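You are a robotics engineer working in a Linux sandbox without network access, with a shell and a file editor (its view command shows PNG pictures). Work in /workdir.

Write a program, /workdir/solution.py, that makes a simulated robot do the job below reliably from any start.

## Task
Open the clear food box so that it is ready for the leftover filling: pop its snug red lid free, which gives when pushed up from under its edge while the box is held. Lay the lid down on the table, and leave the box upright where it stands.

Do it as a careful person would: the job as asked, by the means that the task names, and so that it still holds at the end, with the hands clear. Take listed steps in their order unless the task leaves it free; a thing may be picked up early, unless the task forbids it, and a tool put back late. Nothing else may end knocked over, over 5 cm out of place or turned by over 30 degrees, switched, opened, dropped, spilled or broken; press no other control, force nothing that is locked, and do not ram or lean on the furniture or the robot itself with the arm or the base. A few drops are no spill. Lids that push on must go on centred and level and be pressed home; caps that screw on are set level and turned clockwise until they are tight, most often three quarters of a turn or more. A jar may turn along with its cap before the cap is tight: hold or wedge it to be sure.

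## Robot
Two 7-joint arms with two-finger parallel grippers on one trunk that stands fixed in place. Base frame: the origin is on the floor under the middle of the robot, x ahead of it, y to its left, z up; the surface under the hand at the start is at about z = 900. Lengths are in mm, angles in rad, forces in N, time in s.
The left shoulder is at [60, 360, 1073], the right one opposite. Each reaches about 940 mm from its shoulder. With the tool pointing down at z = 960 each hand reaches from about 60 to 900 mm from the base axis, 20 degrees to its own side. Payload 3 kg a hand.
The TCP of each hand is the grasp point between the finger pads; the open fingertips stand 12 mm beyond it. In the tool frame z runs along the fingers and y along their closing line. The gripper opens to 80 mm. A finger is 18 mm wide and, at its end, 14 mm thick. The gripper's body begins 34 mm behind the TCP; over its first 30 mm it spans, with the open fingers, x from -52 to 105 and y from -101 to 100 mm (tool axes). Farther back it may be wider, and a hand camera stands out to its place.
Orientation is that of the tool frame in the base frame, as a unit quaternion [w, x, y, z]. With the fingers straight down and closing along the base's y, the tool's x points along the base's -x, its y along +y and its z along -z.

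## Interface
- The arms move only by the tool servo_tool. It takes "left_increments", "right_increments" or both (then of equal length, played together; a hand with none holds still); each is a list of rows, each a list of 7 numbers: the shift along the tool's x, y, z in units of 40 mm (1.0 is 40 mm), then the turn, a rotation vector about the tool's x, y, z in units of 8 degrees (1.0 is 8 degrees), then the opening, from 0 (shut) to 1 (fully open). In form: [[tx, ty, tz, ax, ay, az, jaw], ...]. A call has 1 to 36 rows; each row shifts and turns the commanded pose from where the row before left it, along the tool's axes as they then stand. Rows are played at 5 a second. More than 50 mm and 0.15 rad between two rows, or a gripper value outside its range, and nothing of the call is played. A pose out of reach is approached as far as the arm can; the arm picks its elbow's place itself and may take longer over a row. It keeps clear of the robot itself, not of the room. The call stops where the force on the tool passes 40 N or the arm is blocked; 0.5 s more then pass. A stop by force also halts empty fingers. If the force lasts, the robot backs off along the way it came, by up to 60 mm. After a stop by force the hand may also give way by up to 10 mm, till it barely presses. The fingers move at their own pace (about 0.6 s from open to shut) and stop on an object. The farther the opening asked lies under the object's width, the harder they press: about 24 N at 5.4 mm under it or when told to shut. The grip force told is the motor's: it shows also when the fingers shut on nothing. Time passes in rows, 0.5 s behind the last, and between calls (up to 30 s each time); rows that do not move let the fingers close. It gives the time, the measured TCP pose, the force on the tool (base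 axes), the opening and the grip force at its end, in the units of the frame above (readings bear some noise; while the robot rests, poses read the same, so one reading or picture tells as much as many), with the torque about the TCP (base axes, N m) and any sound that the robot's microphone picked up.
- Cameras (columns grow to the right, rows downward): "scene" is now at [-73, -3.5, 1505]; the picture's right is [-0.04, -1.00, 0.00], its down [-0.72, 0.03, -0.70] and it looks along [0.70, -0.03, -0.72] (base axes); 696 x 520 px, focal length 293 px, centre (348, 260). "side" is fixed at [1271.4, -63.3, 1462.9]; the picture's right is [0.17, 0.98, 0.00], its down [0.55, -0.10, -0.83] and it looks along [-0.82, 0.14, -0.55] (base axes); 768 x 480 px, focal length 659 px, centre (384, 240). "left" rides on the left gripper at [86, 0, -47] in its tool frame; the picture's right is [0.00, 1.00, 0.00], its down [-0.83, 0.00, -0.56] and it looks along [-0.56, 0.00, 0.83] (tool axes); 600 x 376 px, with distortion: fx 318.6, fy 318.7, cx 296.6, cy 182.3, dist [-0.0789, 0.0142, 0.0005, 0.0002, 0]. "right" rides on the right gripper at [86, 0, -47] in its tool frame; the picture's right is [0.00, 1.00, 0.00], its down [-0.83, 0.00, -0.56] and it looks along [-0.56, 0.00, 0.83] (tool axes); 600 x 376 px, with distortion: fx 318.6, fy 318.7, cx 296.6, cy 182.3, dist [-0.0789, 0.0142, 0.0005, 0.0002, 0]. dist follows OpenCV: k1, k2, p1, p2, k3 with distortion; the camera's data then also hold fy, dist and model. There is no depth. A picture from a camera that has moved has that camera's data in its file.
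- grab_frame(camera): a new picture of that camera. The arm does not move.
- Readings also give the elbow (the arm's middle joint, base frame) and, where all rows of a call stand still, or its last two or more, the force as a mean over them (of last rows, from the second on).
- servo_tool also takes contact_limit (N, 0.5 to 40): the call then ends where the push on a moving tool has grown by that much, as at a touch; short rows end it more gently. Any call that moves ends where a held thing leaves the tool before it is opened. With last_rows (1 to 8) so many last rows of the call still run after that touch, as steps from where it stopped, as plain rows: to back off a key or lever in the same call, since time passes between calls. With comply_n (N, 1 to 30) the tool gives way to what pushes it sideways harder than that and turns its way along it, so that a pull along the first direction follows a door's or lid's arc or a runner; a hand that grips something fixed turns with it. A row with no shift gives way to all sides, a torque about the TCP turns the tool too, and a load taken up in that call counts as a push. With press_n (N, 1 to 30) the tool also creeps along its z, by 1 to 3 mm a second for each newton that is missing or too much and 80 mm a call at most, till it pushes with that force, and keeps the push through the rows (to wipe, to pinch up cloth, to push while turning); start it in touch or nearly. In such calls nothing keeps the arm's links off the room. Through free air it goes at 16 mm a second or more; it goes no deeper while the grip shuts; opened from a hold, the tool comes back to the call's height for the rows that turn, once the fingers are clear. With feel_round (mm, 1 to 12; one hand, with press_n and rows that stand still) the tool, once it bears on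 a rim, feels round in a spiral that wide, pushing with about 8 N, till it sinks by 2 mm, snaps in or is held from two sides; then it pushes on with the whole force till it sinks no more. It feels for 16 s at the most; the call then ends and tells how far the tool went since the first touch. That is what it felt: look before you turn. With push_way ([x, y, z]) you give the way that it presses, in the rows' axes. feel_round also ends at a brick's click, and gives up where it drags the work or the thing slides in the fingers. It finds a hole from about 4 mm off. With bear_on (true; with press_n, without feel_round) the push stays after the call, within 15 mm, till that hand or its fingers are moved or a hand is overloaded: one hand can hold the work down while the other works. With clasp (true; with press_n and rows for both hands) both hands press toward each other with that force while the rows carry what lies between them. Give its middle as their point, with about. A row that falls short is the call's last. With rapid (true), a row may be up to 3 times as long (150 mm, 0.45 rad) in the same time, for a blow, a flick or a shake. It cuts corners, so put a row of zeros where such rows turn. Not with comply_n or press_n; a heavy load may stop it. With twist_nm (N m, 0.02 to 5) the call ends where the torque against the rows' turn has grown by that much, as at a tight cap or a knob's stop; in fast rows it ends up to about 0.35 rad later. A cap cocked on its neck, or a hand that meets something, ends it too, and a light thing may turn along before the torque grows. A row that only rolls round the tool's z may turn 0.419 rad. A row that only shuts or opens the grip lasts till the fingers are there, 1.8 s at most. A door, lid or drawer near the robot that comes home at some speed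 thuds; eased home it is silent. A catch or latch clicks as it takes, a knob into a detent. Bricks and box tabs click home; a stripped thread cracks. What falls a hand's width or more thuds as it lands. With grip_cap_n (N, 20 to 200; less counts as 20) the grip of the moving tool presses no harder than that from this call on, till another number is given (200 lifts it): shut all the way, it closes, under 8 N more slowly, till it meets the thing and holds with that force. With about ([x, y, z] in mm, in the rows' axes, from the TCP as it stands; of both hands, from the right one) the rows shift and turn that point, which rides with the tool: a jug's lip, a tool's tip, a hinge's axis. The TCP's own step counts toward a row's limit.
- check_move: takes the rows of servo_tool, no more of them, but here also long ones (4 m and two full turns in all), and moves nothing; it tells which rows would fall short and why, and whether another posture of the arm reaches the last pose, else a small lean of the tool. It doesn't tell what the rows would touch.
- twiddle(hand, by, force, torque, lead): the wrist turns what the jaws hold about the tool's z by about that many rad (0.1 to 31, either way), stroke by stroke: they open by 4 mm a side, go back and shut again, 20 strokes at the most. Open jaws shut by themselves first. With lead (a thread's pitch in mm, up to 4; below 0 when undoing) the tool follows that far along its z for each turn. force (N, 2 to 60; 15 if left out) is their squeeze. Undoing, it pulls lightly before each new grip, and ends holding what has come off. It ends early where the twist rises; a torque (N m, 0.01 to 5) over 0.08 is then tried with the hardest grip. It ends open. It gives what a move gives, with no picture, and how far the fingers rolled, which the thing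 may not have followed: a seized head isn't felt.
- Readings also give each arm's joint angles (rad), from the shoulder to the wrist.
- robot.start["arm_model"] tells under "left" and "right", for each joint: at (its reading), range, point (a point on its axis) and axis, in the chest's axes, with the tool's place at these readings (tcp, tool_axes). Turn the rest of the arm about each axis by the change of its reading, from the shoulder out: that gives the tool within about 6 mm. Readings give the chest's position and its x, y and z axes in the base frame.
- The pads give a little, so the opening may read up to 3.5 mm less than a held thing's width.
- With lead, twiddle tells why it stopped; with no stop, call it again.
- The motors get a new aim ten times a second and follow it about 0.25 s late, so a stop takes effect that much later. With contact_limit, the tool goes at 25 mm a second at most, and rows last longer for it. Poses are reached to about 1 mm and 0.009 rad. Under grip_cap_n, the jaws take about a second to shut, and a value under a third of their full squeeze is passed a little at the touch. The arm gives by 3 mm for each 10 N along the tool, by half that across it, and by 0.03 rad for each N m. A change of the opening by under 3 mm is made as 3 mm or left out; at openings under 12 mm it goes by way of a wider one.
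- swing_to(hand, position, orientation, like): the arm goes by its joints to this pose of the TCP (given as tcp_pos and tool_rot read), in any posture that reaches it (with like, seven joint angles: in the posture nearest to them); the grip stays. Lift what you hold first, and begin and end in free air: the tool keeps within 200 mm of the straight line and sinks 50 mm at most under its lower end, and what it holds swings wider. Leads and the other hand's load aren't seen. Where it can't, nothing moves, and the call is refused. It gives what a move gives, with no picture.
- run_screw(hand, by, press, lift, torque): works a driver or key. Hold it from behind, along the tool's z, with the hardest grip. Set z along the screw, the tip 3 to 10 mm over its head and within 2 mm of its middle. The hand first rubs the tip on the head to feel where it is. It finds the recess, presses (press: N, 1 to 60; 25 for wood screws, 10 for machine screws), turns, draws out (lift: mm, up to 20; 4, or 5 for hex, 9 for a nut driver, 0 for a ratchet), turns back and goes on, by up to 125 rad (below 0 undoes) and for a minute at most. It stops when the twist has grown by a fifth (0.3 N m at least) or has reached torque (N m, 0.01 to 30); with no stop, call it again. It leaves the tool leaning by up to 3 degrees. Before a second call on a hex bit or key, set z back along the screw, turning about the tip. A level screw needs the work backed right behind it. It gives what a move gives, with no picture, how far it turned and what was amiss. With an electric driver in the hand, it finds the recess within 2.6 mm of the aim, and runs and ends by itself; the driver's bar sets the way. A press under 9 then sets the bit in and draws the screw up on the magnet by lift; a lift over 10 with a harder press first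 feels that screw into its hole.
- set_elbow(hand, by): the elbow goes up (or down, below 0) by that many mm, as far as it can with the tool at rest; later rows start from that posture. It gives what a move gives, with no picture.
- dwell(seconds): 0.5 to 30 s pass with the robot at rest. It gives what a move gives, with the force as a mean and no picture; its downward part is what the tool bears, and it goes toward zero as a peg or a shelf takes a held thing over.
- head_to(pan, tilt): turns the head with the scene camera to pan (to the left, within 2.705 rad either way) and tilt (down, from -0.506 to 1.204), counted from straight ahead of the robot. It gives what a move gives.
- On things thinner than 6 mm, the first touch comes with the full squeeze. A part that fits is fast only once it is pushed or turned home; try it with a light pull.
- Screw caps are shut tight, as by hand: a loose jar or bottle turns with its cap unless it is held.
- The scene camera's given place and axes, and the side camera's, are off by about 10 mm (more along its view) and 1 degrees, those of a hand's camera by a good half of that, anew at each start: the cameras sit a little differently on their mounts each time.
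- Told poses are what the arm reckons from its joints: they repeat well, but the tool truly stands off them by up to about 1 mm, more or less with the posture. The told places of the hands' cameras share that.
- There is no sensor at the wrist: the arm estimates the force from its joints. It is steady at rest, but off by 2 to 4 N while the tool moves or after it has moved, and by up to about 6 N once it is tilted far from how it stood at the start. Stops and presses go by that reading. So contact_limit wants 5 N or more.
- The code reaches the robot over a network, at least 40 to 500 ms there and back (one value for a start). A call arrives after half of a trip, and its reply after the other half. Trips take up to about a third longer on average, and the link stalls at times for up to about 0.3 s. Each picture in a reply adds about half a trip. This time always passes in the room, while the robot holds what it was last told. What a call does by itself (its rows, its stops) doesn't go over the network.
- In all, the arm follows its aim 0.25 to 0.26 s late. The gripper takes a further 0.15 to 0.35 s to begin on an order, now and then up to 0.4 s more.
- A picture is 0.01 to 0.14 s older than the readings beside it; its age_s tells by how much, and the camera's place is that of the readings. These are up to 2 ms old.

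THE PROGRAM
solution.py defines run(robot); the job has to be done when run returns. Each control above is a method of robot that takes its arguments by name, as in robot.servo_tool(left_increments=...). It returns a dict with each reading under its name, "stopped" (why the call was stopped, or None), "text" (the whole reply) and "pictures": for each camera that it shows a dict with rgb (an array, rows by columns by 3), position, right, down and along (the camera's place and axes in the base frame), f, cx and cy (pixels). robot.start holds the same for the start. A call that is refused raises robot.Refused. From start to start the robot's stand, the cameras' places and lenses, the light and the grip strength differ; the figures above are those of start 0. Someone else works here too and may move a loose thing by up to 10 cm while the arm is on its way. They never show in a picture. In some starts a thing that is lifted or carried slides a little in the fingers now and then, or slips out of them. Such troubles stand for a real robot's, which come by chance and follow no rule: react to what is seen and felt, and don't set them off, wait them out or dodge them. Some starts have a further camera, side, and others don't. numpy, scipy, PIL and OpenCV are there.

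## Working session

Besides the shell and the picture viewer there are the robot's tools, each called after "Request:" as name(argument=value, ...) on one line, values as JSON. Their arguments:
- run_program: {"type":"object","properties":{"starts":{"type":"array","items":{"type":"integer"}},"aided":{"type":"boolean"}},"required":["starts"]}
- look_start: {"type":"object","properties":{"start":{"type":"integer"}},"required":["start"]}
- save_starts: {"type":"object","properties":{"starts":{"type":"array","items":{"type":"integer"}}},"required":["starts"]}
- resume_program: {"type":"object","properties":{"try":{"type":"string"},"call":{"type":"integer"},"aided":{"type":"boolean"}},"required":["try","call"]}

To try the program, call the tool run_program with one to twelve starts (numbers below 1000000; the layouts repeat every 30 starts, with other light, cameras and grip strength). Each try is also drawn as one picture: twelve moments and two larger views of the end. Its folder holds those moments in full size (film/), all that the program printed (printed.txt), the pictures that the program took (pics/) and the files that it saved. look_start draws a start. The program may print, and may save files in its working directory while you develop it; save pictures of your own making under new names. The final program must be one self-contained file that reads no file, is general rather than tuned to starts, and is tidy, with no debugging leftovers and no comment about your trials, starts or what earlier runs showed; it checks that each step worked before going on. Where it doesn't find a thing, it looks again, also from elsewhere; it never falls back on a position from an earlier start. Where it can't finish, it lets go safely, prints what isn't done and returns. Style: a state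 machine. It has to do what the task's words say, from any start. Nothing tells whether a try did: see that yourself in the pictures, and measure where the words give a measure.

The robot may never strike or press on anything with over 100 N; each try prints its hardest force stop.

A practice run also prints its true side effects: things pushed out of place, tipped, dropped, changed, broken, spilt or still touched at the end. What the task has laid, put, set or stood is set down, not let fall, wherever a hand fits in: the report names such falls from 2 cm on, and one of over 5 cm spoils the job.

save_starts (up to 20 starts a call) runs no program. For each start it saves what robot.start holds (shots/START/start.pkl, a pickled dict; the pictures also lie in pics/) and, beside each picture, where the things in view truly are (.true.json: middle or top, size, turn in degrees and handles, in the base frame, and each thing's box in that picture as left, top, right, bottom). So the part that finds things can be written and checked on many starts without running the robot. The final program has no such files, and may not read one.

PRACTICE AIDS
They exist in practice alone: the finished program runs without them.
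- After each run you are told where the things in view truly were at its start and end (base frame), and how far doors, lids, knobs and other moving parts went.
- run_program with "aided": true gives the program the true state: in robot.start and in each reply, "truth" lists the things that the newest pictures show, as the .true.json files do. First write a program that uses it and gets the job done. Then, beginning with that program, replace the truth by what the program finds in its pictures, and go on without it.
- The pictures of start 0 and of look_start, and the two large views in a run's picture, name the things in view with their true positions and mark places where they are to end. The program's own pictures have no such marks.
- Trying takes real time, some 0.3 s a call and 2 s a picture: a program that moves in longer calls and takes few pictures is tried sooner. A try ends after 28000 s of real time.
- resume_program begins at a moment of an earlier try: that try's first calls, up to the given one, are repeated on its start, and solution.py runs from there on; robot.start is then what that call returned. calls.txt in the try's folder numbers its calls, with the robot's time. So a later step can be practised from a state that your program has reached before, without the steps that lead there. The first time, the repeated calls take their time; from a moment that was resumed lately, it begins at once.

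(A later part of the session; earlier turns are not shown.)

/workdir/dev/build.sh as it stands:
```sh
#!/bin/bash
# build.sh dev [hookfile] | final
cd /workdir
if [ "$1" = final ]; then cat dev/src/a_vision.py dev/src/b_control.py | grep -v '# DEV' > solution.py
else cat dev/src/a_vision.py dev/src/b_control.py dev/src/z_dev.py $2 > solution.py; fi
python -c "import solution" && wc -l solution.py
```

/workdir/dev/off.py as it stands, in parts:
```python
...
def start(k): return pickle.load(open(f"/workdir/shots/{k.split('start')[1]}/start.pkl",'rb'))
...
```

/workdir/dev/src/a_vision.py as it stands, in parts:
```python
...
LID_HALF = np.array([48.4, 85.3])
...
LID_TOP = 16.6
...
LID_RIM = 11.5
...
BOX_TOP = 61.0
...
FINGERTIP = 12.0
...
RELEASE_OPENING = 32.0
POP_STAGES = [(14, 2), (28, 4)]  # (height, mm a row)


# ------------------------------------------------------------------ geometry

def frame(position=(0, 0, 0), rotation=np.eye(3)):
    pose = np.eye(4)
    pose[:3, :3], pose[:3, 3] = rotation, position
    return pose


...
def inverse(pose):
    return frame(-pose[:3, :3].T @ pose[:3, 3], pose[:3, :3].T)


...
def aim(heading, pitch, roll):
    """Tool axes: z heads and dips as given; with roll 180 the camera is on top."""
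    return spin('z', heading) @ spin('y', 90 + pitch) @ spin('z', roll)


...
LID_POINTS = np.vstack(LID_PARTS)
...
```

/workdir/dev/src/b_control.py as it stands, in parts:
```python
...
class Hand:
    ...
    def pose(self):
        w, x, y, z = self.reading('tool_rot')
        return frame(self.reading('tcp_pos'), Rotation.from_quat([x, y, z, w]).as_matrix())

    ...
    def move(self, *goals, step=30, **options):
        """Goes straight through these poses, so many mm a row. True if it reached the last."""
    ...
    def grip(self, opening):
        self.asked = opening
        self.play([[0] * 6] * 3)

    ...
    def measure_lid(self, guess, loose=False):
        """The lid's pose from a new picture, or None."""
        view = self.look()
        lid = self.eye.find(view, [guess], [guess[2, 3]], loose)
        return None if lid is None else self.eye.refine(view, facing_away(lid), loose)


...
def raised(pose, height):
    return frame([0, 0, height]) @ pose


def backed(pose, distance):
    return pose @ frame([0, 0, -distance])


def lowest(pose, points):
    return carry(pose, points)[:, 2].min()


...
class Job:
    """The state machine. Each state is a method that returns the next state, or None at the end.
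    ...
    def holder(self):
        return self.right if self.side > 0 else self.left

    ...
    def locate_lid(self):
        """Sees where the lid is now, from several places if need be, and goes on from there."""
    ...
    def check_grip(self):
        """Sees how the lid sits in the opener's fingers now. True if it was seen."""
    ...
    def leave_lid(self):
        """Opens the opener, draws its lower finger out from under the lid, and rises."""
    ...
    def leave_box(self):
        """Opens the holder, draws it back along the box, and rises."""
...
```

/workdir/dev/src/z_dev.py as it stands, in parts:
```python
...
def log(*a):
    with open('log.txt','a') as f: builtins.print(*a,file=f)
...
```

```bash
cd /workdir; cat dev/src/b_control.py; cat dev/src/z_dev.py; cat dev/sum.sh
```

```text
# ------------------------------------------------------------------ the robot

class Link:
    """Calls the robot and keeps its newest readings and the sounds it has heard."""

    def __init__(self, robot):
        self.robot, self.readings, self.sounds = robot, robot.start, ''

    def call(self, control, **arguments):
        """True if the call ran to its end."""
        try:
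            self.readings = getattr(self.robot, control)(**arguments)
        except self.robot.Refused:
            return False
        self.sounds += ' ' + str(self.readings.get('heard', ''))
        return not self.readings['stopped']

    def picture(self, camera):
        return self.robot.grab_frame(camera=camera)['pictures'][camera]


class Hand:
    """One arm with its gripper and its camera."""

    def __init__(self, link, name):
        self.link, self.name = link, name
        self.side = 1 if name == 'left' else -1
        self.asked = min(self.opening, FULL_OPENING)
        self.eye = None

    def reading(self, key):
        return self.link.readings[f'{self.name}_{key}']

    @property
    def pose(self):
        w, x, y, z = self.reading('tool_rot')
        return frame(self.reading('tcp_pos'), Rotation.from_quat([x, y, z, w]).as_matrix())

    @property
    def opening(self):
        return self.reading('opening')

    @property
    def upward_force(self):
        return self.reading('wrist_force')[2]

    @property
    def holds(self):
        return self.asked == 0 and self.opening > 2

    def play(self, rows, **options):
        for first in range(0, len(rows), 36):
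            part = [[float(v) for v in (*row, self.asked / FULL_OPENING)] for row in rows[first:first + 36]]
            if not self.link.call('servo_tool', **{f'{self.name}_increments': part}, **options):
                return False
        return True

    def move(self, *goals, step=30, **options):
        """Goes straight through these poses, so many mm a row. True if it reached the last."""
        rows, now = [], self.pose
        for goal in goals:
            shift = goal[:3, 3] - now[:3, 3]
            twist = Rotation.from_matrix(now[:3, :3].T @ goal[:3, :3]).as_rotvec()
            count = int(max(np.linalg.norm(shift) / step, np.linalg.norm(twist) / min(0.12, step / 80))) + 1
            for k in range(count):
                axes = now[:3, :3] @ turn(twist * k / count)
                rows.append([*(shift @ axes / count / 40), *(twist / count / np.radians(8))])
            now = goal
        return self.play(rows, **options) and np.less(gap(self.pose, now), (8, 4)).all()

    def place(self, goal, step):
        """Like move, but takes out what is left of the error."""
        for _ in range(3):
            if not self.move(goal, step=step):
                return False
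            if gap(self.pose, goal)[0] < 0.7:
                break
        return True

    def swing(self, goal, posture):
        """Goes by the joints; the posture is given for the left arm and mirrored for the right."""
        x, y, z, w = Rotation.from_matrix(goal[:3, :3]).as_quat().tolist()
        like = [angle * (1 if joint % 2 else self.side) for joint, angle in enumerate(posture)]
        return self.link.call('swing_to', hand=self.name, position=goal[:3, 3].tolist(),
                              orientation=[w, x, y, z], like=like)

    def grip(self, opening):
        self.asked = opening
        self.play([[0] * 6] * 3)

    def look(self):
        """A picture at rest. An empty hand also uses it to place its camera."""
        self.link.call('dwell', seconds=0.5)
        view = View(self.link.picture(self.name), self.pose, self.opening)
        if self.eye is None:
            self.eye = Eye(view)
        elif not self.holds:
            self.eye.calibrate(view)
        return view

    def measure_lid(self, guess, loose=False):
        """The lid's pose from a new picture, or None."""
        view = self.look()
        lid = self.eye.find(view, [guess], [guess[2, 3]], loose)
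        return None if lid is None else self.eye.refine(view, facing_away(lid), loose)


def facing_away(lid):
    """The same lid, with its x pointing away from the robot."""
    return lid if lid[0, 0] >= 0 else lid @ frame(rotation=spin('z', 180))


def raised(pose, height):
    return frame([0, 0, height]) @ pose


def backed(pose, distance):
    return pose @ frame([0, 0, -distance])


def lowest(pose, points):
    return carry(pose, points)[:, 2].min()


# ------------------------------------------------------------------ the job

class Job:
    """The state machine. Each state is a method that returns the next state, or None at the end.

    side is +1 when the right hand holds the box by its right end and the left
    hand takes the lid, and -1 when the hands have changed roles.
    """

    TRIES = 5

    def __init__(self, robot):
        self.link = Link(robot)
        self.left, self.right = Hand(self.link, 'left'), Hand(self.link, 'right')
        self.side = 1
        self.box = self.lid = self.spot = self.lid_in_hand = None
        self.depth = PINCH_DEPTH
        self.visits = {}
        self.to_do = ['the lid is not popped free', 'the lid is not seen lying on the table',
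                      'the box is not seen open and upright in its place']

    def run(self):
        state = self.find_box
        while state is not None:
            self.visits[state] = self.visits.get(state, 0) + 1
            state = state() if self.visits[state] <= self.TRIES else self.give_up()
        print('Not done: ' + '; '.join(self.to_do) + '.' if self.to_do else
              'Done: the box stands open in its place and its lid lies on the table.')

    def achieved(self, word):
        self.to_do = [item for item in self.to_do if word not in item]

    @property
    def holder(self):
        return self.right if self.side > 0 else self.left

    @property
    def opener(self):
        return self.left if self.side > 0 else self.right

    @property
    def table_z(self):
        return self.box[2, 3]

    def set_closed_lid(self, lid):
        self.lid = facing_away(lid)
        self.box = frame(self.lid[:3, 3] - [0, 0, LID_SEAT], spin('z', heading_of(self.lid)))

    # Poses of the hands.

    def hold_pose(self, distance, height, side=None):
        """At the box's end, with the fingers along its long walls and under the lid."""
        side = side or self.side
        return self.box @ frame([0, -side * distance, height], aim(90 * side, HOLD_PITCH, 180))

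    def survey_pose(self, shift=(0, 0, 0)):
        """High in front of the box, where the opener's camera sees it and the table beside it."""
        offset = np.add(SURVEY, shift) * [1, self.side, 1]
        return frame(self.box[:3, 3] + offset, self.box[:3, :3] @ aim(0, 60, 90 * self.side))

    def pinch_pose(self):
        """Slanting, with one fingertip just under the lid's near edge and the other over its rim."""
        axes = aim(0, PINCH_PITCH, 90 * self.side)
        edge = np.array([-49.0, 5.0 * self.side, -0.3])
        up = axes[:, 1] * np.sign(axes[2, 1])
        return self.lid @ frame(edge + PINCH_WIDTH / 2 * up + (self.depth - FINGERTIP) * axes[:, 2], axes)

    def lay_pose(self):
        """With the held lid touching the spot, as flat as the table lets the hand go."""
        for slope in range(45):
            lid = self.spot @ frame(rotation=spin('y', slope))
            lid = raised(lid, self.table_z - lowest(lid, LID_POINTS))
            tool = lid @ inverse(self.lid_in_hand)
            if lowest(tool, HAND_POINTS) > self.table_z + HAND_CLEARANCE:
                break
        return tool

    # States.

    def find_box(self):
        """Looks for the closed box with all cameras, then again from other places."""
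        for lookout, pan in LOOKOUTS[min(1, self.visits[self.find_box] - 1):]:
            if lookout is not None:
                for hand in (self.left, self.right):
                    self.withdraw(hand, lookout)
                self.link.call('head_to', pan=pan, tilt=0.7)
            lids = []
            for hand in (self.left, self.right):
                view = hand.look()
                lids.append(hand.eye.find(view, [], [ROUGH_TABLE_Z + LID_SEAT], least_share=0.65))
            lids = [lid for lid in lids if lid is not None] or [rough_lid(self.link.picture('scene'))]
            if lids[0] is not None:
                self.set_closed_lid(lids[-1])
                return self.hold_box
        return self.give_up

    def hold_box(self):
        """Closes in on the box's end, looking at each stage, and grips it."""
        self.side = min((1, -1), key=self.stretch)
        hand = self.holder
        hand.grip(FULL_OPENING)
        if not hand.swing(self.hold_pose(*HOLD_STAGES[0]), HOLD_POSTURE):
            return self.find_box
        for stage in HOLD_STAGES:
            if not hand.move(self.hold_pose(*stage)):
                return self.back_off
            before, lid = self.lid, hand.measure_lid(self.lid)
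            if lid is None:
                return self.find_box
            self.set_closed_lid(lid)
            if not np.less(gap(before, lid), (25, 8)).all():
                return self.back_off
        if not (hand.eye.is_calibrated() and hand.place(self.hold_pose(*HOLD_STAGES[-1]), 4)
                and hand.move(self.hold_pose(90, HOLD[1]), step=8)
                and hand.move(self.hold_pose(*HOLD), step=4)):
            return self.back_off
        hand.grip(0)
        return self.survey if self.box_is_held() else self.back_off

    def back_off(self):
        """Leaves the box in order to come at it afresh."""
        self.leave_box()
        if self.holder is not (self.right if min((1, -1), key=self.stretch) > 0 else self.left):
            return self.find_box
        return self.hold_box

    def survey(self):
        """The opener confirms the box's place and picks a spot for the lid."""
        hand = self.opener
        for shift in SURVEY_SHIFTS:
            if not hand.swing(self.survey_pose(shift), PINCH_POSTURE):
                continue
            lid = hand.measure_lid(self.lid)
            if lid is None:
                continue
            if not np.less(gap(self.lid, lid), (15, 6)).all():
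                self.leave_box()
                return self.find_box
            view = hand.eye.lid_views[0]
            self.spot, cluttered = free_spot(view.picture, hand.eye.camera(view), self.box, self.side)
            if cluttered < 0.12 and hand.eye.is_calibrated():
                return self.pinch_lid
        return self.give_up

    def pinch_lid(self):
        """Brings one finger under the lid's edge, looking at each stage, and shuts the hand."""
        hand = self.opener
        hand.asked = PINCH_OPENING
        loose = tilt_of(self.lid) > 0.5
        for distance, aside in PINCH_STAGES:
            if not hand.move(backed(self.pinch_pose(), distance) @ frame([aside, 0, 0])):
                return self.locate_lid
            lid = hand.measure_lid(self.lid, loose)
            if lid is None:
                return self.locate_lid
            self.lid = lid
        if hand.place(self.pinch_pose(), 5):
            hand.grip(0)
            if PINCH_RANGE[0] < hand.opening < PINCH_RANGE[1]:
                return self.pop_lid
            self.depth += 1.2 if hand.opening <= PINCH_RANGE[0] else -1.2
        self.leave_lid()
        return self.locate_lid

    def pop_lid(self):
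        """Pushes the lid's edge up till the lid comes free and clears the box's rim."""
        hand, start = self.opener, self.opener.pose
        self.lid_in_hand = inverse(start) @ self.lid
        self.link.sounds = ''
        at_rest = self.tension()
        for height, step in POP_STAGES:
            rose = hand.move(raised(start, height), step=step, contact_limit=25)
            if not hand.holds:
                self.leave_lid()
                return self.locate_lid
            if not (rose and self.box_is_held() and self.tension() - at_rest < 6):
                break
        else:
            seen = self.check_grip()
            if 'pop' in self.link.sounds or seen and tilt_of(hand.pose @ self.lid_in_hand) < 8:
                self.achieved('popped')
                return self.carry_lid
        hand.move(start, step=3, contact_limit=15)
        self.leave_lid()
        self.depth -= 1.0
        return self.locate_lid

    def carry_lid(self):
        """Takes the lid clear of the box and down to just over the spot."""
        hand = self.opener
        lid = hand.pose @ self.lid_in_hand
        over = frame([*(self.spot - lid)[:2, 3], 0]) @ hand.pose
        hand.move(over, raised(self.lay_pose(), 12), step=12)
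        if hand.holds:
            return self.lay_lid
        self.leave_lid()
        return self.locate_lid

    def lay_lid(self):
        """Sets the lid on the table and lets go."""
        hand = self.opener
        self.check_grip()
        hand.move(self.lay_pose(), step=3, contact_limit=7)
        self.lid = raised(self.spot, 4)
        self.leave_lid()
        return self.locate_lid

    def locate_lid(self):
        """Sees where the lid is now, from several places if need be, and goes on from there."""
        hand = self.opener
        for shift in SURVEY_SHIFTS:
            hand.move(self.survey_pose(np.add(shift, (0, -60, -30))))
            view = hand.look()
            lid = hand.eye.find(view, [self.lid], self.table_z + np.array([4, LID_SEAT, 30]), loose=True)
            if lid is not None:
                break
        else:
            return self.give_up
        self.lid = hand.eye.refine(view, facing_away(lid), loose=True)
        if self.lid[2, 3] < self.table_z + 14 and tilt_of(self.lid) < 9:
            self.achieved('popped')
            self.achieved('lying')
            return self.check_box
        if np.less(gap(self.lid, raised(self.box, LID_SEAT)), (12, 8)).all():
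            return self.pinch_lid
        return self.give_up

    def check_box(self):
        """Lets go of the box and sees that it stands open where it stood."""
        self.leave_box()
        hand = self.holder
        for stage in (HOLD_STAGES[0], (150, 150), (210, 230)):
            hand.move(self.hold_pose(*stage))
            view = hand.look()
            if upright_box(view.picture, hand.eye.camera(view), self.box) is not None:
                self.achieved('upright')
                break
        return None

    def give_up(self):
        """Frees both hands without letting anything fall."""
        if self.opener.holds and self.lid_in_hand is not None:
            self.opener.move(self.lay_pose(), step=6, contact_limit=7)
            self.leave_lid()
        if self.holder.holds:
            self.leave_box()
        return None

    # Steps that the states share.

    def stretch(self, side):
        """How far the holder's wrist would be from its shoulder; the right hand is favoured."""
        wrist = backed(self.hold_pose(*HOLD, side), 210)[:3, 3]
        return np.linalg.norm(wrist - SHOULDER * [1, -side, 1]) - 15 * side

    def box_is_held(self):
        return self.holder.holds and BOX_GRIP[0] < self.holder.opening < BOX_GRIP[1]

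    def tension(self):
        """The upright pull between the two hands."""
        self.link.call('dwell', seconds=0.5)
        return (self.holder.upward_force - self.opener.upward_force) / 2

    def check_grip(self):
        """Sees how the lid sits in the opener's fingers now. True if it was seen."""
        hand = self.opener
        view = hand.look()
        lid = hand.eye.find(view, [view.tool @ self.lid_in_hand], loose=True)
        if lid is not None:
            self.lid_in_hand = inverse(view.tool) @ lid
        return lid is not None

    def leave_lid(self):
        """Opens the opener, draws its lower finger out from under the lid, and rises."""
        hand = self.opener
        hand.grip(RELEASE_OPENING)
        way = hand.pose[:3, 2] * [-1, -1, 0]
        out = frame(16 * way + [0, 0, 3]) @ hand.pose
        hand.move(out, step=4)
        hand.move(frame(40 * way + [0, 0, 90]) @ out)

    def leave_box(self):
        """Opens the holder, draws it back along the box, and rises."""
        hand = self.holder
        hand.grip(FULL_OPENING)
        if hand.pose[2, 3] < self.table_z + 100:
            way = hand.pose[:3, 2] * [-1, -1, 0]
            out = frame(60 * way) @ hand.pose
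            hand.move(out, step=8)
            hand.move(raised(out, 130))

    def withdraw(self, hand, lookout):
        """Lifts a hand and takes it to a place from which it looks down on the table."""
        hand.move(raised(hand.pose, max(0, ROUGH_TABLE_Z + 200 - hand.pose[2, 3])))
        hand.swing(frame(np.multiply(lookout, [1, hand.side, 1]), aim(0, 90, 0)), LOOKOUT_POSTURE)


def run(robot):
    Job(robot).run()


# ---- DEV logging
import builtins, pickle, traceback
np.set_printoptions(suppress=True,linewidth=200,precision=1)
def log(*a):
    with open('log.txt','a') as f: builtins.print(*a,file=f)
def _truth(r):
    T={t['name']:t for t in r.get('truth',[])}
    return ' '.join(f"{n[:4]}{[int(v) for v in T[n]['centre']]}y{T[n]['yaw']+90:.0f}t{T[n]['tilt']}" for n in('food box','lid') if n in T).replace(', ',',')
def _p(T): return 'None' if T is None else f"{T[:3,3]} h{heading_of(T):.1f} t{tilt_of(T):.1f}"
def wrap(cls,name,post,pre=None):
    f=getattr(cls,name)
    def g(s,*a,**k):
        if pre: pre(s,*a,**k)
        r=f(s,*a,**k); post(s,r,*a,**k); return r
    g.__name__=name; setattr(cls,name,g)
def _hand(s,what,r,goal=None):
    L=s.link.readings; e='' if goal is None else f"err{s.pose[:3,3]-goal[:3,3]}"
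    log(f"  {L['time']} {s.name[0]} {what} {'' if r or r is None else 'FAIL'} {s.pose[:3,3]} {e} F{L[s.name+'_wrist_force']} op{s.opening}",L['stopped'] or '',L.get('heard',''),_truth(L))
wrap(Hand,'move',lambda s,r,*g,**k:_hand(s,'move',r,g[-1]))
wrap(Hand,'swing',lambda s,r,g,p:_hand(s,'swing',r,g))
wrap(Hand,'grip',lambda s,r,o:_hand(s,f'grip{o:.0f} g{s.reading("grip_force")}',r))
VIEWS=[]
wrap(Hand,'look',lambda s,r:VIEWS.append((s.name,r.picture,r.tool,r.opening,s.holds,_truth(s.link.readings))))
wrap(Eye,'find',lambda s,r,*a,**k:log(f'    find#{len(VIEWS)-1}',_p(r),f'share {s.share:.2f} cal {s.is_calibrated()}'))
wrap(Eye,'refine',lambda s,r,*a,**k:log('    refine',_p(r),'n',len(s.lid_views),'mount',s.error[:3],np.degrees(s.error[3:])))
wrap(Job,'tension',lambda s,r:log('    tension %.1f'%r))
for _n in [n for n in 'find_box hold_box back_off survey pinch_lid pop_lid carry_lid lay_lid locate_lid fetch_lid check_box give_up'.split() if hasattr(Job,n)]:
    wrap(Job,_n,lambda s,r:None,lambda s,_n=_n:log('STATE',_n))
_fs=free_spot
def free_spot(*a):
    r=_fs(*a); log('    spot',(inverse(a[2])@r[0])[:2,3],'%.3f'%r[1]); return r
_ub=upright_box
def upright_box(*a):
    r=_ub(*a); log('    box',_p(r)); return r
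#HOOK
def run(robot):
    try:
        j=Job(robot); j.run(); log('END',j.to_do)
    except Exception: log(traceback.format_exc()); raise
    finally: pickle.dump(VIEWS,open('views.pkl','wb'))
#!/bin/bash
# one line per run: states, openings, stops
for d in /workdir/runs/$1*/; do
echo "$(basename $d): $(grep STATE $d/log.txt | cut -c7-10 | tr '\n' ' ')| $(grep -E 'grip0' $d/log.txt | grep -oE ' g[0-9.]+|op[0-9.]+' | tr '\n' ' ')| ten $(grep tension $d/log.txt | awk '{print $2}' | tr '\n' ' ')| pop $(grep -c ' pop ' $d/log.txt) FAIL $(grep -c FAIL $d/log.txt) None $(grep -c None $d/log.txt) | $(grep spot $d/log.txt | tr -s ' ') | minshare $(grep -oE 'share [0-9.]+' $d/log.txt | tail -n +3 | sort | head -1 | cut -c7-) | $(awk '/STATE lay_lid/{f=1} f&&/find/{print $NF==""?"":$(NF-4); exit}' $d/log.txt) $(tail -1 $d/log.txt)"
done
```

Request:
run_program(starts=[200,201,202,203,204,205,206,207,208,209,210,211])

```text
start 200: the program ran to its end; ended at 80 s after 57 calls; force stops 0; side effects: none; picture: runs/016_start200/film.png
truly, at the start (base frame, mm): food box middle [780.0, 0.0, 930.0], turned -90.0 degrees; lid middle [780.0, 0.0, 959.0], turned -90.0 degrees; left table drawer middle [829.0, 300.0, 778.0], slid to 0.0 (shut 0.0, open 360.0)
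truly, at the end (base frame, mm): food box middle [780.0, 1.0, 930.0], turned -90.0 degrees; lid middle [665.0, 153.0, 913.0], turned -90.0 degrees; right table drawer middle [829.0, -300.0, 778.0], slid to 0.0 (shut 0.0, open 360.0); stained baking tray middle [1089.0, -360.0, 912.0], turned -89.0 degrees; glass mixing bowl middle [1102.0, 2.0, 951.0], turned -90.0 degrees; pumpkin filling middle [1098.0, 1.0, 932.0]; left table drawer middle [829.0, 300.0, 778.0], slid to 0.0 (shut 0.0, open 360.0); burnt pumpkin scrap middle [1182.0, -226.0, 904.0], turned -90.0 degrees
truly, parts that move: left table drawer slides from 0 (shut) to 360 (open) mm: 0 at the start, 0 to 0 on the way, 0 at the end; right table drawer slides from 0 (shut) to 360 (open) mm: 0 at the start, 0 to 0 on the way, 0 at the end
Done: the box stands open in its place and its lid lies on the table.

start 201: the program ran to its end; ended at 67 s after 58 calls; force stops 0; side effects: none; picture: runs/016_start201/film.png
truly, at the start (base frame, mm): food box middle [830.0, 0.0, 930.0], turned -90.0 degrees; lid middle [830.0, 0.0, 959.0], turned -90.0 degrees
truly, at the end (base frame, mm): food box middle [830.0, 0.0, 930.0], turned -90.0 degrees; lid middle [715.0, 41.0, 913.0], turned -89.0 degrees; right table drawer middle [879.0, -300.0, 778.0], slid to 0.0 (shut 0.0, open 360.0); stained baking tray middle [1139.0, -360.0, 912.0], turned -89.0 degrees; glass mixing bowl middle [1152.0, 2.0, 951.0], turned -90.0 degrees; pumpkin filling middle [1148.0, 1.0, 932.0]; left table drawer middle [879.0, 300.0, 778.0], slid to 0.0 (shut 0.0, open 360.0); burnt pumpkin scrap middle [1232.0, -226.0, 904.0], turned -90.0 degrees
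truly, parts that move: right table drawer slides from 0 (shut) to 360 (open) mm: 0 at the start, 0 to 0 on the way, 0 at the end; left table drawer slides from 0 (shut) to 360 (open) mm: 0 at the start, 0 to 0 on the way, 0 at the end
Done: the box stands open in its place and its lid lies on the table.

start 202: the program ran to its end; ended at 74 s after 57 calls; force stops 0; side effects: none; picture: runs/016_start202/film.png
truly, at the start (base frame, mm): food box middle [780.0, 0.0, 930.0], turned -90.0 degrees; lid middle [780.0, 0.0, 959.0], turned -90.0 degrees
truly, at the end (base frame, mm): food box middle [780.0, 1.0, 930.0], turned -90.0 degrees; lid middle [663.0, 41.0, 913.0], turned -90.0 degrees; right table drawer middle [829.0, -300.0, 778.0], slid to 0.0 (shut 0.0, open 360.0); stained baking tray middle [1089.0, -360.0, 912.0], turned -89.0 degrees; glass mixing bowl middle [1102.0, 2.0, 951.0], turned -90.0 degrees; pumpkin filling middle [1098.0, 1.0, 932.0]; left table drawer middle [829.0, 300.0, 778.0], slid to 0.0 (shut 0.0, open 360.0); burnt pumpkin scrap middle [1182.0, -226.0, 904.0], turned -90.0 degrees
truly, parts that move: right table drawer slides from 0 (shut) to 360 (open) mm: 0 at the start, 0 to 0 on the way, 0 at the end; left table drawer slides from 0 (shut) to 360 (open) mm: 0 at the start, 0 to 0 on the way, 0 at the end
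Done: the box stands open in its place and its lid lies on the table.

start 203: the program ran to its end; ended at 65 s after 56 calls; force stops 0; side effects: none; picture: runs/016_start203/film.png
truly, at the start (base frame, mm): food box middle [830.0, 0.0, 930.0], turned -90.0 degrees; lid middle [830.0, 0.0, 959.0], turned -90.0 degrees
truly, at the end (base frame, mm): food box middle [830.0, 0.0, 930.0], turned -90.0 degrees; lid middle [714.0, 52.0, 913.0], turned -91.0 degrees; right table drawer middle [879.0, -300.0, 778.0], slid to 0.0 (shut 0.0, open 360.0); stained baking tray middle [1139.0, -360.0, 912.0], turned -89.0 degrees; glass mixing bowl middle [1152.0, 2.0, 951.0], turned -90.0 degrees; pumpkin filling middle [1148.0, 1.0, 932.0]; left table drawer middle [879.0, 300.0, 778.0], slid to 0.0 (shut 0.0, open 360.0); burnt pumpkin scrap middle [1232.0, -226.0, 904.0], turned -90.0 degrees
truly, parts that move: right table drawer slides from 0 (shut) to 360 (open) mm: 0 at the start, 0 to 0 on the way, 0 at the end; left table drawer slides from 0 (shut) to 360 (open) mm: 0 at the start, 0 to 0 on the way, 0 at the end
Done: the box stands open in its place and its lid lies on the table.

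start 204: the program ran to its end; ended at 68 s after 58 calls; force stops 0; side effects: none; picture: runs/016_start204/film.png
truly, at the start (base frame, mm): food box middle [780.0, 0.0, 930.0], turned -90.0 degrees; lid middle [780.0, 0.0, 959.0], turned -90.0 degrees
truly, at the end (base frame, mm): food box middle [780.0, 0.0, 930.0], turned -90.0 degrees; lid middle [663.0, 40.0, 913.0], turned -90.0 degrees; right table drawer middle [829.0, -300.0, 778.0], slid to 0.0 (shut 0.0, open 360.0); stained baking tray middle [1089.0, -360.0, 912.0], turned -89.0 degrees; glass mixing bowl middle [1102.0, 2.0, 951.0], turned -90.0 degrees; pumpkin filling middle [1098.0, 1.0, 932.0]; left table drawer middle [829.0, 300.0, 778.0], slid to 0.0 (shut 0.0, open 360.0); burnt pumpkin scrap middle [1182.0, -226.0, 904.0], turned -90.0 degrees
truly, parts that move: right table drawer slides from 0 (shut) to 360 (open) mm: 0 at the start, 0 to 0 on the way, 0 at the end; left table drawer slides from 0 (shut) to 360 (open) mm: 0 at the start, 0 to 0 on the way, 0 at the end
Done: the box stands open in its place and its lid lies on the table.

start 205: the program ran to its end; ended at 70 s after 57 calls; force stops 0; side effects: none; picture: runs/016_start205/film.png
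truly, at the start (base frame, mm): food box middle [780.0, 0.0, 930.0], turned -90.0 degrees; lid middle [780.0, 0.0, 959.0], turned -90.0 degrees
truly, at the end (base frame, mm): food box middle [780.0, 1.0, 930.0], turned -90.0 degrees; lid middle [665.0, 65.0, 913.0], turned -90.0 degrees; right table drawer middle [829.0, -300.0, 778.0], slid to 0.0 (shut 0.0, open 360.0); stained baking tray middle [1089.0, -360.0, 912.0], turned -89.0 degrees; glass mixing bowl middle [1102.0, 2.0, 951.0], turned -90.0 degrees; pumpkin filling middle [1098.0, 1.0, 932.0]; left table drawer middle [829.0, 300.0, 778.0], slid to 0.0 (shut 0.0, open 360.0); burnt pumpkin scrap middle [1182.0, -226.0, 904.0], turned -90.0 degrees
truly, parts that move: right table drawer slides from 0 (shut) to 360 (open) mm: 0 at the start, 0 to 0 on the way, 0 at the end; left table drawer slides from 0 (shut) to 360 (open) mm: 0 at the start, 0 to 0 on the way, 0 at the end
Done: the box stands open in its place and its lid lies on the table.

start 206: the program ran to its end; ended at 68 s after 59 calls; force stops 0; side effects: none; picture: runs/016_start206/film.png
truly, at the start (base frame, mm): food box middle [780.0, 0.0, 930.0], turned -90.0 degrees; lid middle [780.0, 0.0, 959.0], turned -90.0 degrees
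truly, at the end (base frame, mm): food box middle [780.0, 0.0, 930.0], turned -90.0 degrees; lid middle [666.0, 40.0, 913.0], turned -89.0 degrees; right table drawer middle [829.0, -300.0, 778.0], slid to 0.0 (shut 0.0, open 360.0); stained baking tray middle [1089.0, -360.0, 912.0], turned -89.0 degrees; glass mixing bowl middle [1102.0, 2.0, 951.0], turned -90.0 degrees; pumpkin filling middle [1098.0, 1.0, 932.0]; left table drawer middle [829.0, 300.0, 778.0], slid to 0.0 (shut 0.0, open 360.0); burnt pumpkin scrap middle [1182.0, -226.0, 904.0], turned -90.0 degrees
truly, parts that move: right table drawer slides from 0 (shut) to 360 (open) mm: 0 at the start, 0 to 0 on the way, 0 at the end; left table drawer slides from 0 (shut) to 360 (open) mm: 0 at the start, 0 to 0 on the way, 0 at the end
Done: the box stands open in its place and its lid lies on the table.

start 207: the program ran to its end; ended at 73 s after 60 calls; force stops 0; side effects: none; picture: runs/016_start207/film.png
truly, at the start (base frame, mm): food box middle [780.0, 0.0, 930.0], turned -90.0 degrees; lid middle [780.0, 0.0, 959.0], turned -90.0 degrees
truly, at the end (base frame, mm): food box middle [780.0, 1.0, 930.0], turned -90.0 degrees; lid middle [665.0, 38.0, 913.0], turned -90.0 degrees; right table drawer middle [829.0, -300.0, 778.0], slid to 0.0 (shut 0.0, open 360.0); stained baking tray middle [1089.0, -360.0, 912.0], turned -89.0 degrees; glass mixing bowl middle [1102.0, 2.0, 951.0], turned -90.0 degrees; pumpkin filling middle [1098.0, 1.0, 932.0]; left table drawer middle [829.0, 300.0, 778.0], slid to 0.0 (shut 0.0, open 360.0); burnt pumpkin scrap middle [1182.0, -226.0, 904.0], turned -90.0 degrees
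truly, parts that move: right table drawer slides from 0 (shut) to 360 (open) mm: 0 at the start, 0 to 0 on the way, 0 at the end; left table drawer slides from 0 (shut) to 360 (open) mm: 0 at the start, 0 to 0 on the way, 0 at the end
Done: the box stands open in its place and its lid lies on the table.

start 208: the program ran to its end; ended at 69 s after 56 calls; force stops 0; side effects: none; picture: runs/016_start208/film.png
truly, at the start (base frame, mm): food box middle [780.0, 0.0, 930.0], turned -90.0 degrees; lid middle [780.0, 0.0, 959.0], turned -90.0 degrees; left table drawer middle [829.0, 300.0, 778.0], slid to 0.0 (shut 0.0, open 360.0)
truly, at the end (base frame, mm): food box middle [780.0, 1.0, 930.0], turned -90.0 degrees; lid middle [664.0, 72.0, 913.0], turned -90.0 degrees; right table drawer middle [829.0, -300.0, 778.0], slid to 0.0 (shut 0.0, open 360.0); stained baking tray middle [1089.0, -360.0, 912.0], turned -89.0 degrees; glass mixing bowl middle [1102.0, 2.0, 951.0], turned -90.0 degrees; pumpkin filling middle [1098.0, 1.0, 932.0]; left table drawer middle [829.0, 300.0, 778.0], slid to 0.0 (shut 0.0, open 360.0); burnt pumpkin scrap middle [1182.0, -226.0, 904.0], turned -90.0 degrees
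truly, parts that move: left table drawer slides from 0 (shut) to 360 (open) mm: 0 at the start, 0 to 0 on the way, 0 at the end; right table drawer slides from 0 (shut) to 360 (open) mm: 0 at the start, 0 to 0 on the way, 0 at the end
Done: the box stands open in its place and its lid lies on the table.

start 209: the program ran to its end; ended at 63 s after 56 calls; force stops 0; side effects: none; picture: runs/016_start209/film.png
truly, at the start (base frame, mm): food box middle [780.0, 0.0, 930.0], turned -90.0 degrees; lid middle [780.0, 0.0, 959.0], turned -90.0 degrees
truly, at the end (base frame, mm): food box middle [780.0, 0.0, 930.0], turned -90.0 degrees; lid middle [665.0, 39.0, 913.0], turned -90.0 degrees; right table drawer middle [829.0, -300.0, 778.0], slid to 0.0 (shut 0.0, open 360.0); stained baking tray middle [1089.0, -360.0, 912.0], turned -89.0 degrees; glass mixing bowl middle [1102.0, 2.0, 951.0], turned -90.0 degrees; pumpkin filling middle [1098.0, 1.0, 932.0]; left table drawer middle [829.0, 300.0, 778.0], slid to 0.0 (shut 0.0, open 360.0); burnt pumpkin scrap middle [1182.0, -226.0, 904.0], turned -90.0 degrees
truly, parts that move: right table drawer slides from 0 (shut) to 360 (open) mm: 0 at the start, 0 to 0 on the way, 0 at the end; left table drawer slides from 0 (shut) to 360 (open) mm: 0 at the start, 0 to 0 on the way, 0 at the end
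Done: the box stands open in its place and its lid lies on the table.

start 210: the program ran to its end; ended at 66 s after 56 calls; force stops 0; side effects: none; picture: runs/016_start210/film.png
truly, at the start (base frame, mm): food box middle [780.0, 50.0, 930.0], turned -90.0 degrees; lid middle [780.0, 50.0, 959.0], turned -90.0 degrees
truly, at the end (base frame, mm): food box middle [780.0, 50.0, 930.0], turned -91.0 degrees; lid middle [665.0, 90.0, 913.0], turned -90.0 degrees; right table drawer middle [829.0, -250.0, 778.0], slid to 0.0 (shut 0.0, open 360.0); stained baking tray middle [1089.0, -310.0, 912.0], turned -89.0 degrees; glass mixing bowl middle [1102.0, 52.0, 951.0], turned -90.0 degrees; pumpkin filling middle [1098.0, 51.0, 932.0]; left table drawer middle [829.0, 350.0, 778.0], slid to 0.0 (shut 0.0, open 360.0); burnt pumpkin scrap middle [1182.0, -176.0, 904.0], turned -90.0 degrees
truly, parts that move: right table drawer slides from 0 (shut) to 360 (open) mm: 0 at the start, 0 to 0 on the way, 0 at the end; left table drawer slides from 0 (shut) to 360 (open) mm: 0 at the start, 0 to 0 on the way, 0 at the end
Done: the box stands open in its place and its lid lies on the table.

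start 211: the program ran to its end; ended at 80 s after 58 calls; force stops 0; side effects: none; picture: runs/016_start211/film.png
truly, at the start (base frame, mm): food box middle [830.0, 0.0, 930.0], turned -90.0 degrees; lid middle [830.0, 0.0, 959.0], turned -90.0 degrees
truly, at the end (base frame, mm): food box middle [830.0, 0.0, 930.0], turned -90.0 degrees; lid middle [714.0, 41.0, 913.0], turned -92.0 degrees; right table drawer middle [879.0, -300.0, 778.0], slid to 0.0 (shut 0.0, open 360.0); stained baking tray middle [1139.0, -360.0, 912.0], turned -89.0 degrees; glass mixing bowl middle [1152.0, 2.0, 951.0], turned -90.0 degrees; pumpkin filling middle [1148.0, 1.0, 932.0]; left table drawer middle [879.0, 300.0, 778.0], slid to 0.0 (shut 0.0, open 360.0); burnt pumpkin scrap middle [1232.0, -226.0, 904.0], turned -90.0 degrees
truly, parts that move: right table drawer slides from 0 (shut) to 360 (open) mm: 0 at the start, 0 to 0 on the way, 0 at the end; left table drawer slides from 0 (shut) to 360 (open) mm: 0 at the start, 0 to 0 on the way, 0 at the end
Done: the box stands open in its place and its lid lies on the table.
```

```bash
cd /workdir; dev/sum.sh 016; cat runs/016_start200/log.txt
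```

```text
016_start200: find hold surv pinc pop_ carr lay_ loca chec |  g25.0 op78.0  g24.7 op19.5 | ten -0.6 1.2 1.2 | pop 1 FAIL 0 None 0 |  spot [-116. 152.] 0.001 | minshare 0.59 | t14.5 END []
016_start201: find hold surv pinc pop_ carr lay_ loca chec |  g29.8 op77.7  g30.7 op19.6 | ten -0.6 1.2 0.8 | pop 1 FAIL 0 None 0 |  spot [-116. 40.] 0.001 | minshare 0.67 | t14.4 END []
016_start202: find hold surv pinc pop_ carr lay_ loca chec |  g43.9 op77.6  g43.6 op19.2 | ten 0.2 -0.3 -0.6 | pop 1 FAIL 0 None 0 |  spot [-116. 40.] 0.003 | minshare 0.64 | t12.3 END []
016_start203: find hold surv pinc pop_ carr lay_ loca chec |  g26.6 op77.8  g27.1 op19.4 | ten -2.7 -1.4 -1.4 | pop 1 FAIL 0 None 0 |  spot [-116. 52.] 0.020 | minshare 0.61 | t12.5 END []
016_start204: find hold surv pinc pop_ carr lay_ loca chec |  g28.2 op77.8  g27.7 op19.5 | ten -2.9 -0.9 -0.9 | pop 1 FAIL 0 None 0 |  spot [-116. 40.] 0.004 | minshare 0.64 | t11.5 END []
016_start205: find hold surv pinc pop_ carr lay_ loca chec |  g26.0 op77.5  g25.8 op19.5 | ten -1.4 0.2 -0.1 | pop 1 FAIL 0 None 0 |  spot [-116. 64.] 0.002 | minshare 0.65 | t14.3 END []
016_start206: find hold surv pinc pop_ carr lay_ loca chec |  g22.1 op77.7  g21.6 op19.2 | ten 1.1 1.8 2.6 | pop 1 FAIL 0 None 0 |  spot [-116. 40.] 0.008 | minshare 0.58 | t13.8 END []
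016_start207: find hold surv pinc pop_ carr lay_ loca chec |  g23.8 op78.1  g23.8 op19.2 | ten 0.1 1.5 2.1 | pop 1 FAIL 0 None 0 |  spot [-116. 40.] 0.002 | minshare 0.68 | t12.0 END []
016_start208: find hold surv pinc pop_ carr lay_ loca chec |  g22.8 op77.7  g22.9 op19.4 | ten -0.3 0.9 1.4 | pop 1 FAIL 0 None 0 |  spot [-116. 72.] 0.010 | minshare 0.63 | t11.6 END []
016_start209: find hold surv pinc pop_ carr lay_ loca chec |  g22.2 op77.9  g21.9 op19.6 | ten -0.6 1.2 1.0 | pop 1 FAIL 0 None 0 |  spot [-116. 40.] 0.002 | minshare 0.66 | t12.8 END []
016_start210: find hold surv pinc pop_ carr lay_ loca chec |  g36.8 op77.4  g36.4 op19.2 | ten -2.2 -1.1 -1.2 | pop 1 FAIL 0 None 0 |  spot [-116. 40.] 0.004 | minshare 0.67 | t13.5 END []
016_start211: find hold surv pinc pop_ carr lay_ loca chec |  g29.7 op77.8  g30.2 op19.2 | ten -0.8 1.4 0.8 | pop 1 FAIL 0 None 1 |  spot [-116. 40.] 0.020 | minshare 0.53 | t12.4 END []
STATE find_box
    find#0 [780.   -1.4 952.9] h0.3 t0.0 share 0.72 cal True
    find#1 [788.5   5.  941.4] h-0.2 t0.0 share 0.88 cal True
STATE hold_box
  5.4 r grip80 g0.1  [ 551.8 -257.1 1222.7]  F[-0.2, -0.6, 0.5] op80.0   
  7.8 r swing  [ 788.  -185.2 1080.3] err[ 0.1 -0.2  0.2] F[-2.2, 0.6, 2.8] op80.0   
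  8.8 r move  [ 787.9 -185.2 1080.2] err[ 0.  -0.2  0.1] F[-2.1, 2.2, 2.1] op80.0   
    find#2 [779.4   0.1 951.4] h0.2 t0.0 share 0.99 cal True
    refine [779.5   0.4 952.9] h0.2 t0.0 n 1 mount [-5.3  2.8 -8.8] [ 0.4 -0.  -0.2]
  12.5 r move  [ 780.1 -139.   971.2] err[ 0.1  0.6 -0.4] F[-0.4, 0.4, 2.1] op80.0   
    find#3 [780.2   0.2 952.1] h0.1 t0.0 share 0.96 cal True
    refine [780.3   0.1 952.3] h0.1 t0.0 n 2 mount [-5.9  2.5 -8.7] [ 0.2  0.2 -0.3]
  15.7 r move  [ 780.6 -109.9  933.6] err[ 0.1 -0.  -0.4] F[-2.7, -1.6, 2.8] op80.0   
    find#4 [780.6   0.1 951.9] h-0.1 t0.0 share 0.89 cal True
    refine [780.3   0.2 951.6] h0.0 t0.0 n 3 mount [-5.9  2.3 -8.6] [ 0.1  0.2 -0.3]
  18.7 r move  [ 780.2 -109.9  933.4] err[-0.2 -0.1  0.1] F[-0.5, -1.4, 2.4] op80.0   
  20.1 r move  [780.5 -90.4 933.4] err[ 0.1 -0.6  0.1] F[-0.5, -0.5, 2.6] op80.0   
  22.3 r move  [779.8 -62.5 933. ] err[-0.6  0.3 -0.3] F[-0.3, 0.2, 0.9] op80.0   
  24.6 r grip0 g25.0  [779.7 -62.7 933.2]  F[-0.3, 0.3, 0.8] op78.0   
STATE survey
  27.2 l swing  [ 610.2  230.5 1130.5] err[-0.1  0.3  0.2] F[1.3, 0.2, -0.2] op80.0   
    find#5 [777.6  -0.9 951.1] h-0.3 t0.0 share 0.92 cal True
    refine [778.7  -2.2 949.5] h-0.7 t0.0 n 1 mount [ -4.9   6.1 -11.2] [0.  0.  0.2]
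    spot [-116.  152.] 0.001
STATE pinch_lid
  31.6 l move  [ 652.7   39.3 1039.1] err[ 1.2 -0.9 -0.6] F[1.2, 0.5, 0.9] op40.2   
    find#6 [780.    0.  951.4] h-0.1 t0.0 share 0.73 cal True
    refine [780.4   0.6 951.2] h-0.1 t0.0 n 2 mount [ -5.9   6.6 -11.3] [0.3 0.5 0.1]
  35.4 l move  [698.4  15.4 995.3] err[-0.8 -0.3  0.2] F[1.2, 1.0, -0.2] op40.2   
    find#7 [779.9   0.1 951.4] h-0.0 t0.0 share 0.65 cal True
    refine [780.2   0.3 951.1] h-0.1 t0.0 n 3 mount [ -5.7   6.5 -11.3] [0.3 0.4 0.1]
  38.5 l move  [718.8   5.8 977.2] err[0.1 0.4 0.6] F[1.7, 1.1, 0.9] op40.2   
    find#8 [780.3   0.3 950.9] h0.1 t0.1 share 0.65 cal True
    refine [780.4   0.7 950.8] h-0.1 t0.0 n 4 mount [ -5.7   6.7 -11.4] [0.4 0.4 0.1]
  42.3 l move  [732.2   4.8 964.2] err[ 0.2 -1.   0.2] F[1.2, 1.0, 0.9] op40.2   
  43.2 l move  [732.3   6.  963.7] err[ 0.3  0.2 -0.3] F[1.6, 1.4, 0.8] op40.2   
  45.1 l grip0 g24.7  [732.3   6.1 964.7]  F[0.9, 1.3, 2.4] op19.5   
STATE pop_lid
    tension -0.6
  48.8 l move  [732.    5.4 977.6] err[-0.3 -0.7 -1.1] F[1.2, -0.1, -0.6] op19.1  pop 
    tension 1.2
  51.7 l move  [732.5   6.3 992.8] err[0.2 0.2 0.1] F[1.2, 0.4, -0.5] op19.1   
    tension 1.2
    find#9 [779.6   0.7 978.6] h-0.2 t1.7 share 0.59 cal True
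STATE carry_lid
  59.5 l move  [620.9 156.9 951.4] err[-0.4 -0.6  0.6] F[0.7, 0.5, 0.6] op19.1   
STATE lay_lid
    find#10 [663.4 151.5 927.5] h0.0 t14.5 share 0.69 cal True
  63.1 l move  [621.6 157.9 938.8] err[0.1 0.3 0.4] F[-0.2, 1.9, 1.6] op19.1   
  64.9 l grip32 g0.0  [621.6 157.9 938.7]  F[-0.2, 1.8, 0.7] op32.4   
  66.3 l move  [612.  157.3 941.3] err[-0.3 -0.6 -0.4] F[-0.1, 1.3, 0.5] op32.4   
  68.0 l move  [ 588.7  158.7 1030.8] err[-0.2  0.9 -0.9] F[1.6, 0.6, 0.2] op32.4   
STATE locate_lid
  69.4 l move  [ 610.1  170.3 1101.4] err[-0.2  0.1  1.1] F[1.0, -0.2, 0.3] op32.4   
    find#11 [666.5 151.  898.6] h-0.8 t0.6 share 0.80 cal True
    refine [665.  152.9 904.3] h0.2 t4.6 n 1 mount [ -5.8   6.3 -11.3] [0.2 0.4 0.1]
STATE check_box
  73.0 r grip80 g0.1  [780.2 -62.1 933. ]  F[-1.8, 0.6, 2.4] op80.0   
  75.2 r move  [ 780.1 -116.3  932.7] err[-0.3 -0.2 -0.3] F[-2.1, 1.1, 1.1] op80.0   
  77.0 r move  [ 780.2 -116.4 1062.5] err[-0.2 -0.3 -0.5] F[-0.8, 1.1, 0.8] op80.0   
  78.4 r move  [ 780.9 -189.3 1090.5] err[0.5 0.5 0.2] F[-0.7, -1.7, 2.1] op80.0   
    box [780.3   0.2 900.3] h0.0 t0.0
END []
```

View /workdir/runs/016_start200/film.png

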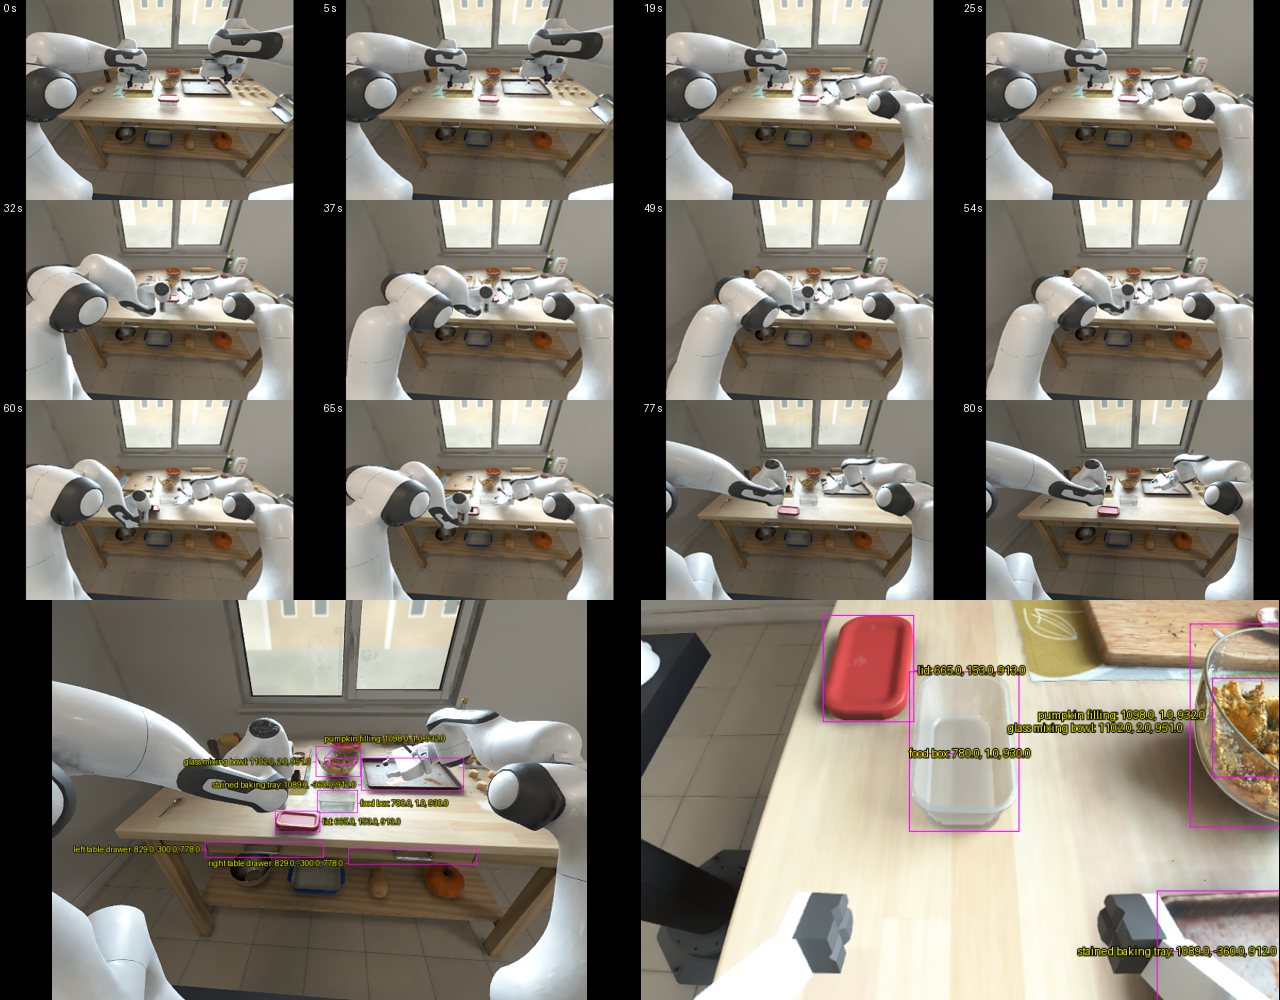

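```bash
cd /workdir; cp -r dev/src dev/src_v1
python - <<'E'
import re
p='dev/src/b_control.py'; s=open(p).read()
s=s.replace('''    def lay_pose(self):''','''    def rim_pose(self):
        """Square onto a loose lid's top, the fingers either side of its near rim, or the far one if higher."""
        rim = (LID_HALF[0] - LID_RIM / 2) * (1 if self.lid[2, 0] > 0.2 else -1)
        return self.lid @ frame([rim, 0, LID_TOP - RIM_DEPTH + FINGERTIP], aim(0, 90, 90 * self.side))

    def lay_pose(self):''')
s=s.replace('''    def check_box(self):''','''    def fetch_lid(self):
        """Takes a lid that has slipped by its rim, looking at each stage, and lifts it."""
        hand = self.opener
        if self.holder.holds:
            self.leave_box()
            return self.locate_lid
        hand.asked = RIM_OPENING
        for offset in RIM_STAGES:
            hand.move(self.rim_pose() @ frame(offset))
            lid = hand.measure_lid(self.lid, loose=True)
            if lid is None:
                return self.locate_lid
            self.lid = lid
        hand.move(self.rim_pose(), step=3, contact_limit=6)
        hand.grip(0)
        self.lid_in_hand = inverse(hand.pose) @ self.lid
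        if RIM_RANGE[0] < hand.opening < RIM_RANGE[1]:
            clear = self.table_z + BOX_TOP + 8 - lowest(self.lid, LID_POINTS)
            hand.move(raised(hand.pose, max(clear, 20)), step=6, contact_limit=15)
            if hand.holds and self.check_grip():
                return self.carry_lid
        self.leave_lid()
        return self.locate_lid

    def check_box(self):''')
s=s.replace('''            return self.pinch_lid
        return self.give_up

    def fetch_lid''','''            return self.pinch_lid
        return self.fetch_lid

    def fetch_lid''')
open(p,'w').write(s)
p='dev/src/a_vision.py'; s=open(p).read()
s=s.replace('''POP_STAGES = [(14, 2), (28, 4)]  # (height, mm a row)
''','''POP_STAGES = [(14, 2), (28, 4)]  # (height, mm a row)

# Fetching a lid that has slipped.
RIM_STAGES = [(-40, 0, -110), (30, 0, -50), (0, 0, -14)]  # in the tool frame
RIM_DEPTH = 3.3
RIM_OPENING = 22.0
RIM_RANGE = (6.0, 15.0)
''')
open(p,'w').write(s)
E
cat > dev/hook_drop.py <<'E'

# forced drop: share of the way from the box to the spot, picked per start
CASES=[0.0,0.15,0.3,0.45,0.6,1.0]
import os
def _case():
    import re
    m=re.search(r'start(\d+)',os.getcwd()); log('cwd',os.getcwd())
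    return int(m.group(1)) if m else None
_carry=Job.carry_lid; _done=[]
def carry_lid(s):
    if _done: return _carry(s)
    _done.append(1)
    c=_case()
    if c is None: c=int(abs(s.link.robot.start['left_tcp_pos'][0]*10))
    share=CASES[c%len(CASES)]; log('DROP at',share)
    hand=s.opener; lid=hand.pose@s.lid_in_hand
    hand.move(frame([*(share*(s.spot-lid)[:2,3]),0])@hand.pose,step=12)
    hand.grip(45)
    hand.move(backed(hand.pose,15),step=15)
    hand.grip(0)
    s.leave_lid()
    if share==1.0 and c%12>5:
        s.locate_lid(); s.leave_box(); return s.fetch_lid
    return s.locate_lid
Job.carry_lid=carry_lid
E
dev/build.sh dev dev/hook_drop.py
```

```text
1034 solution.py
```

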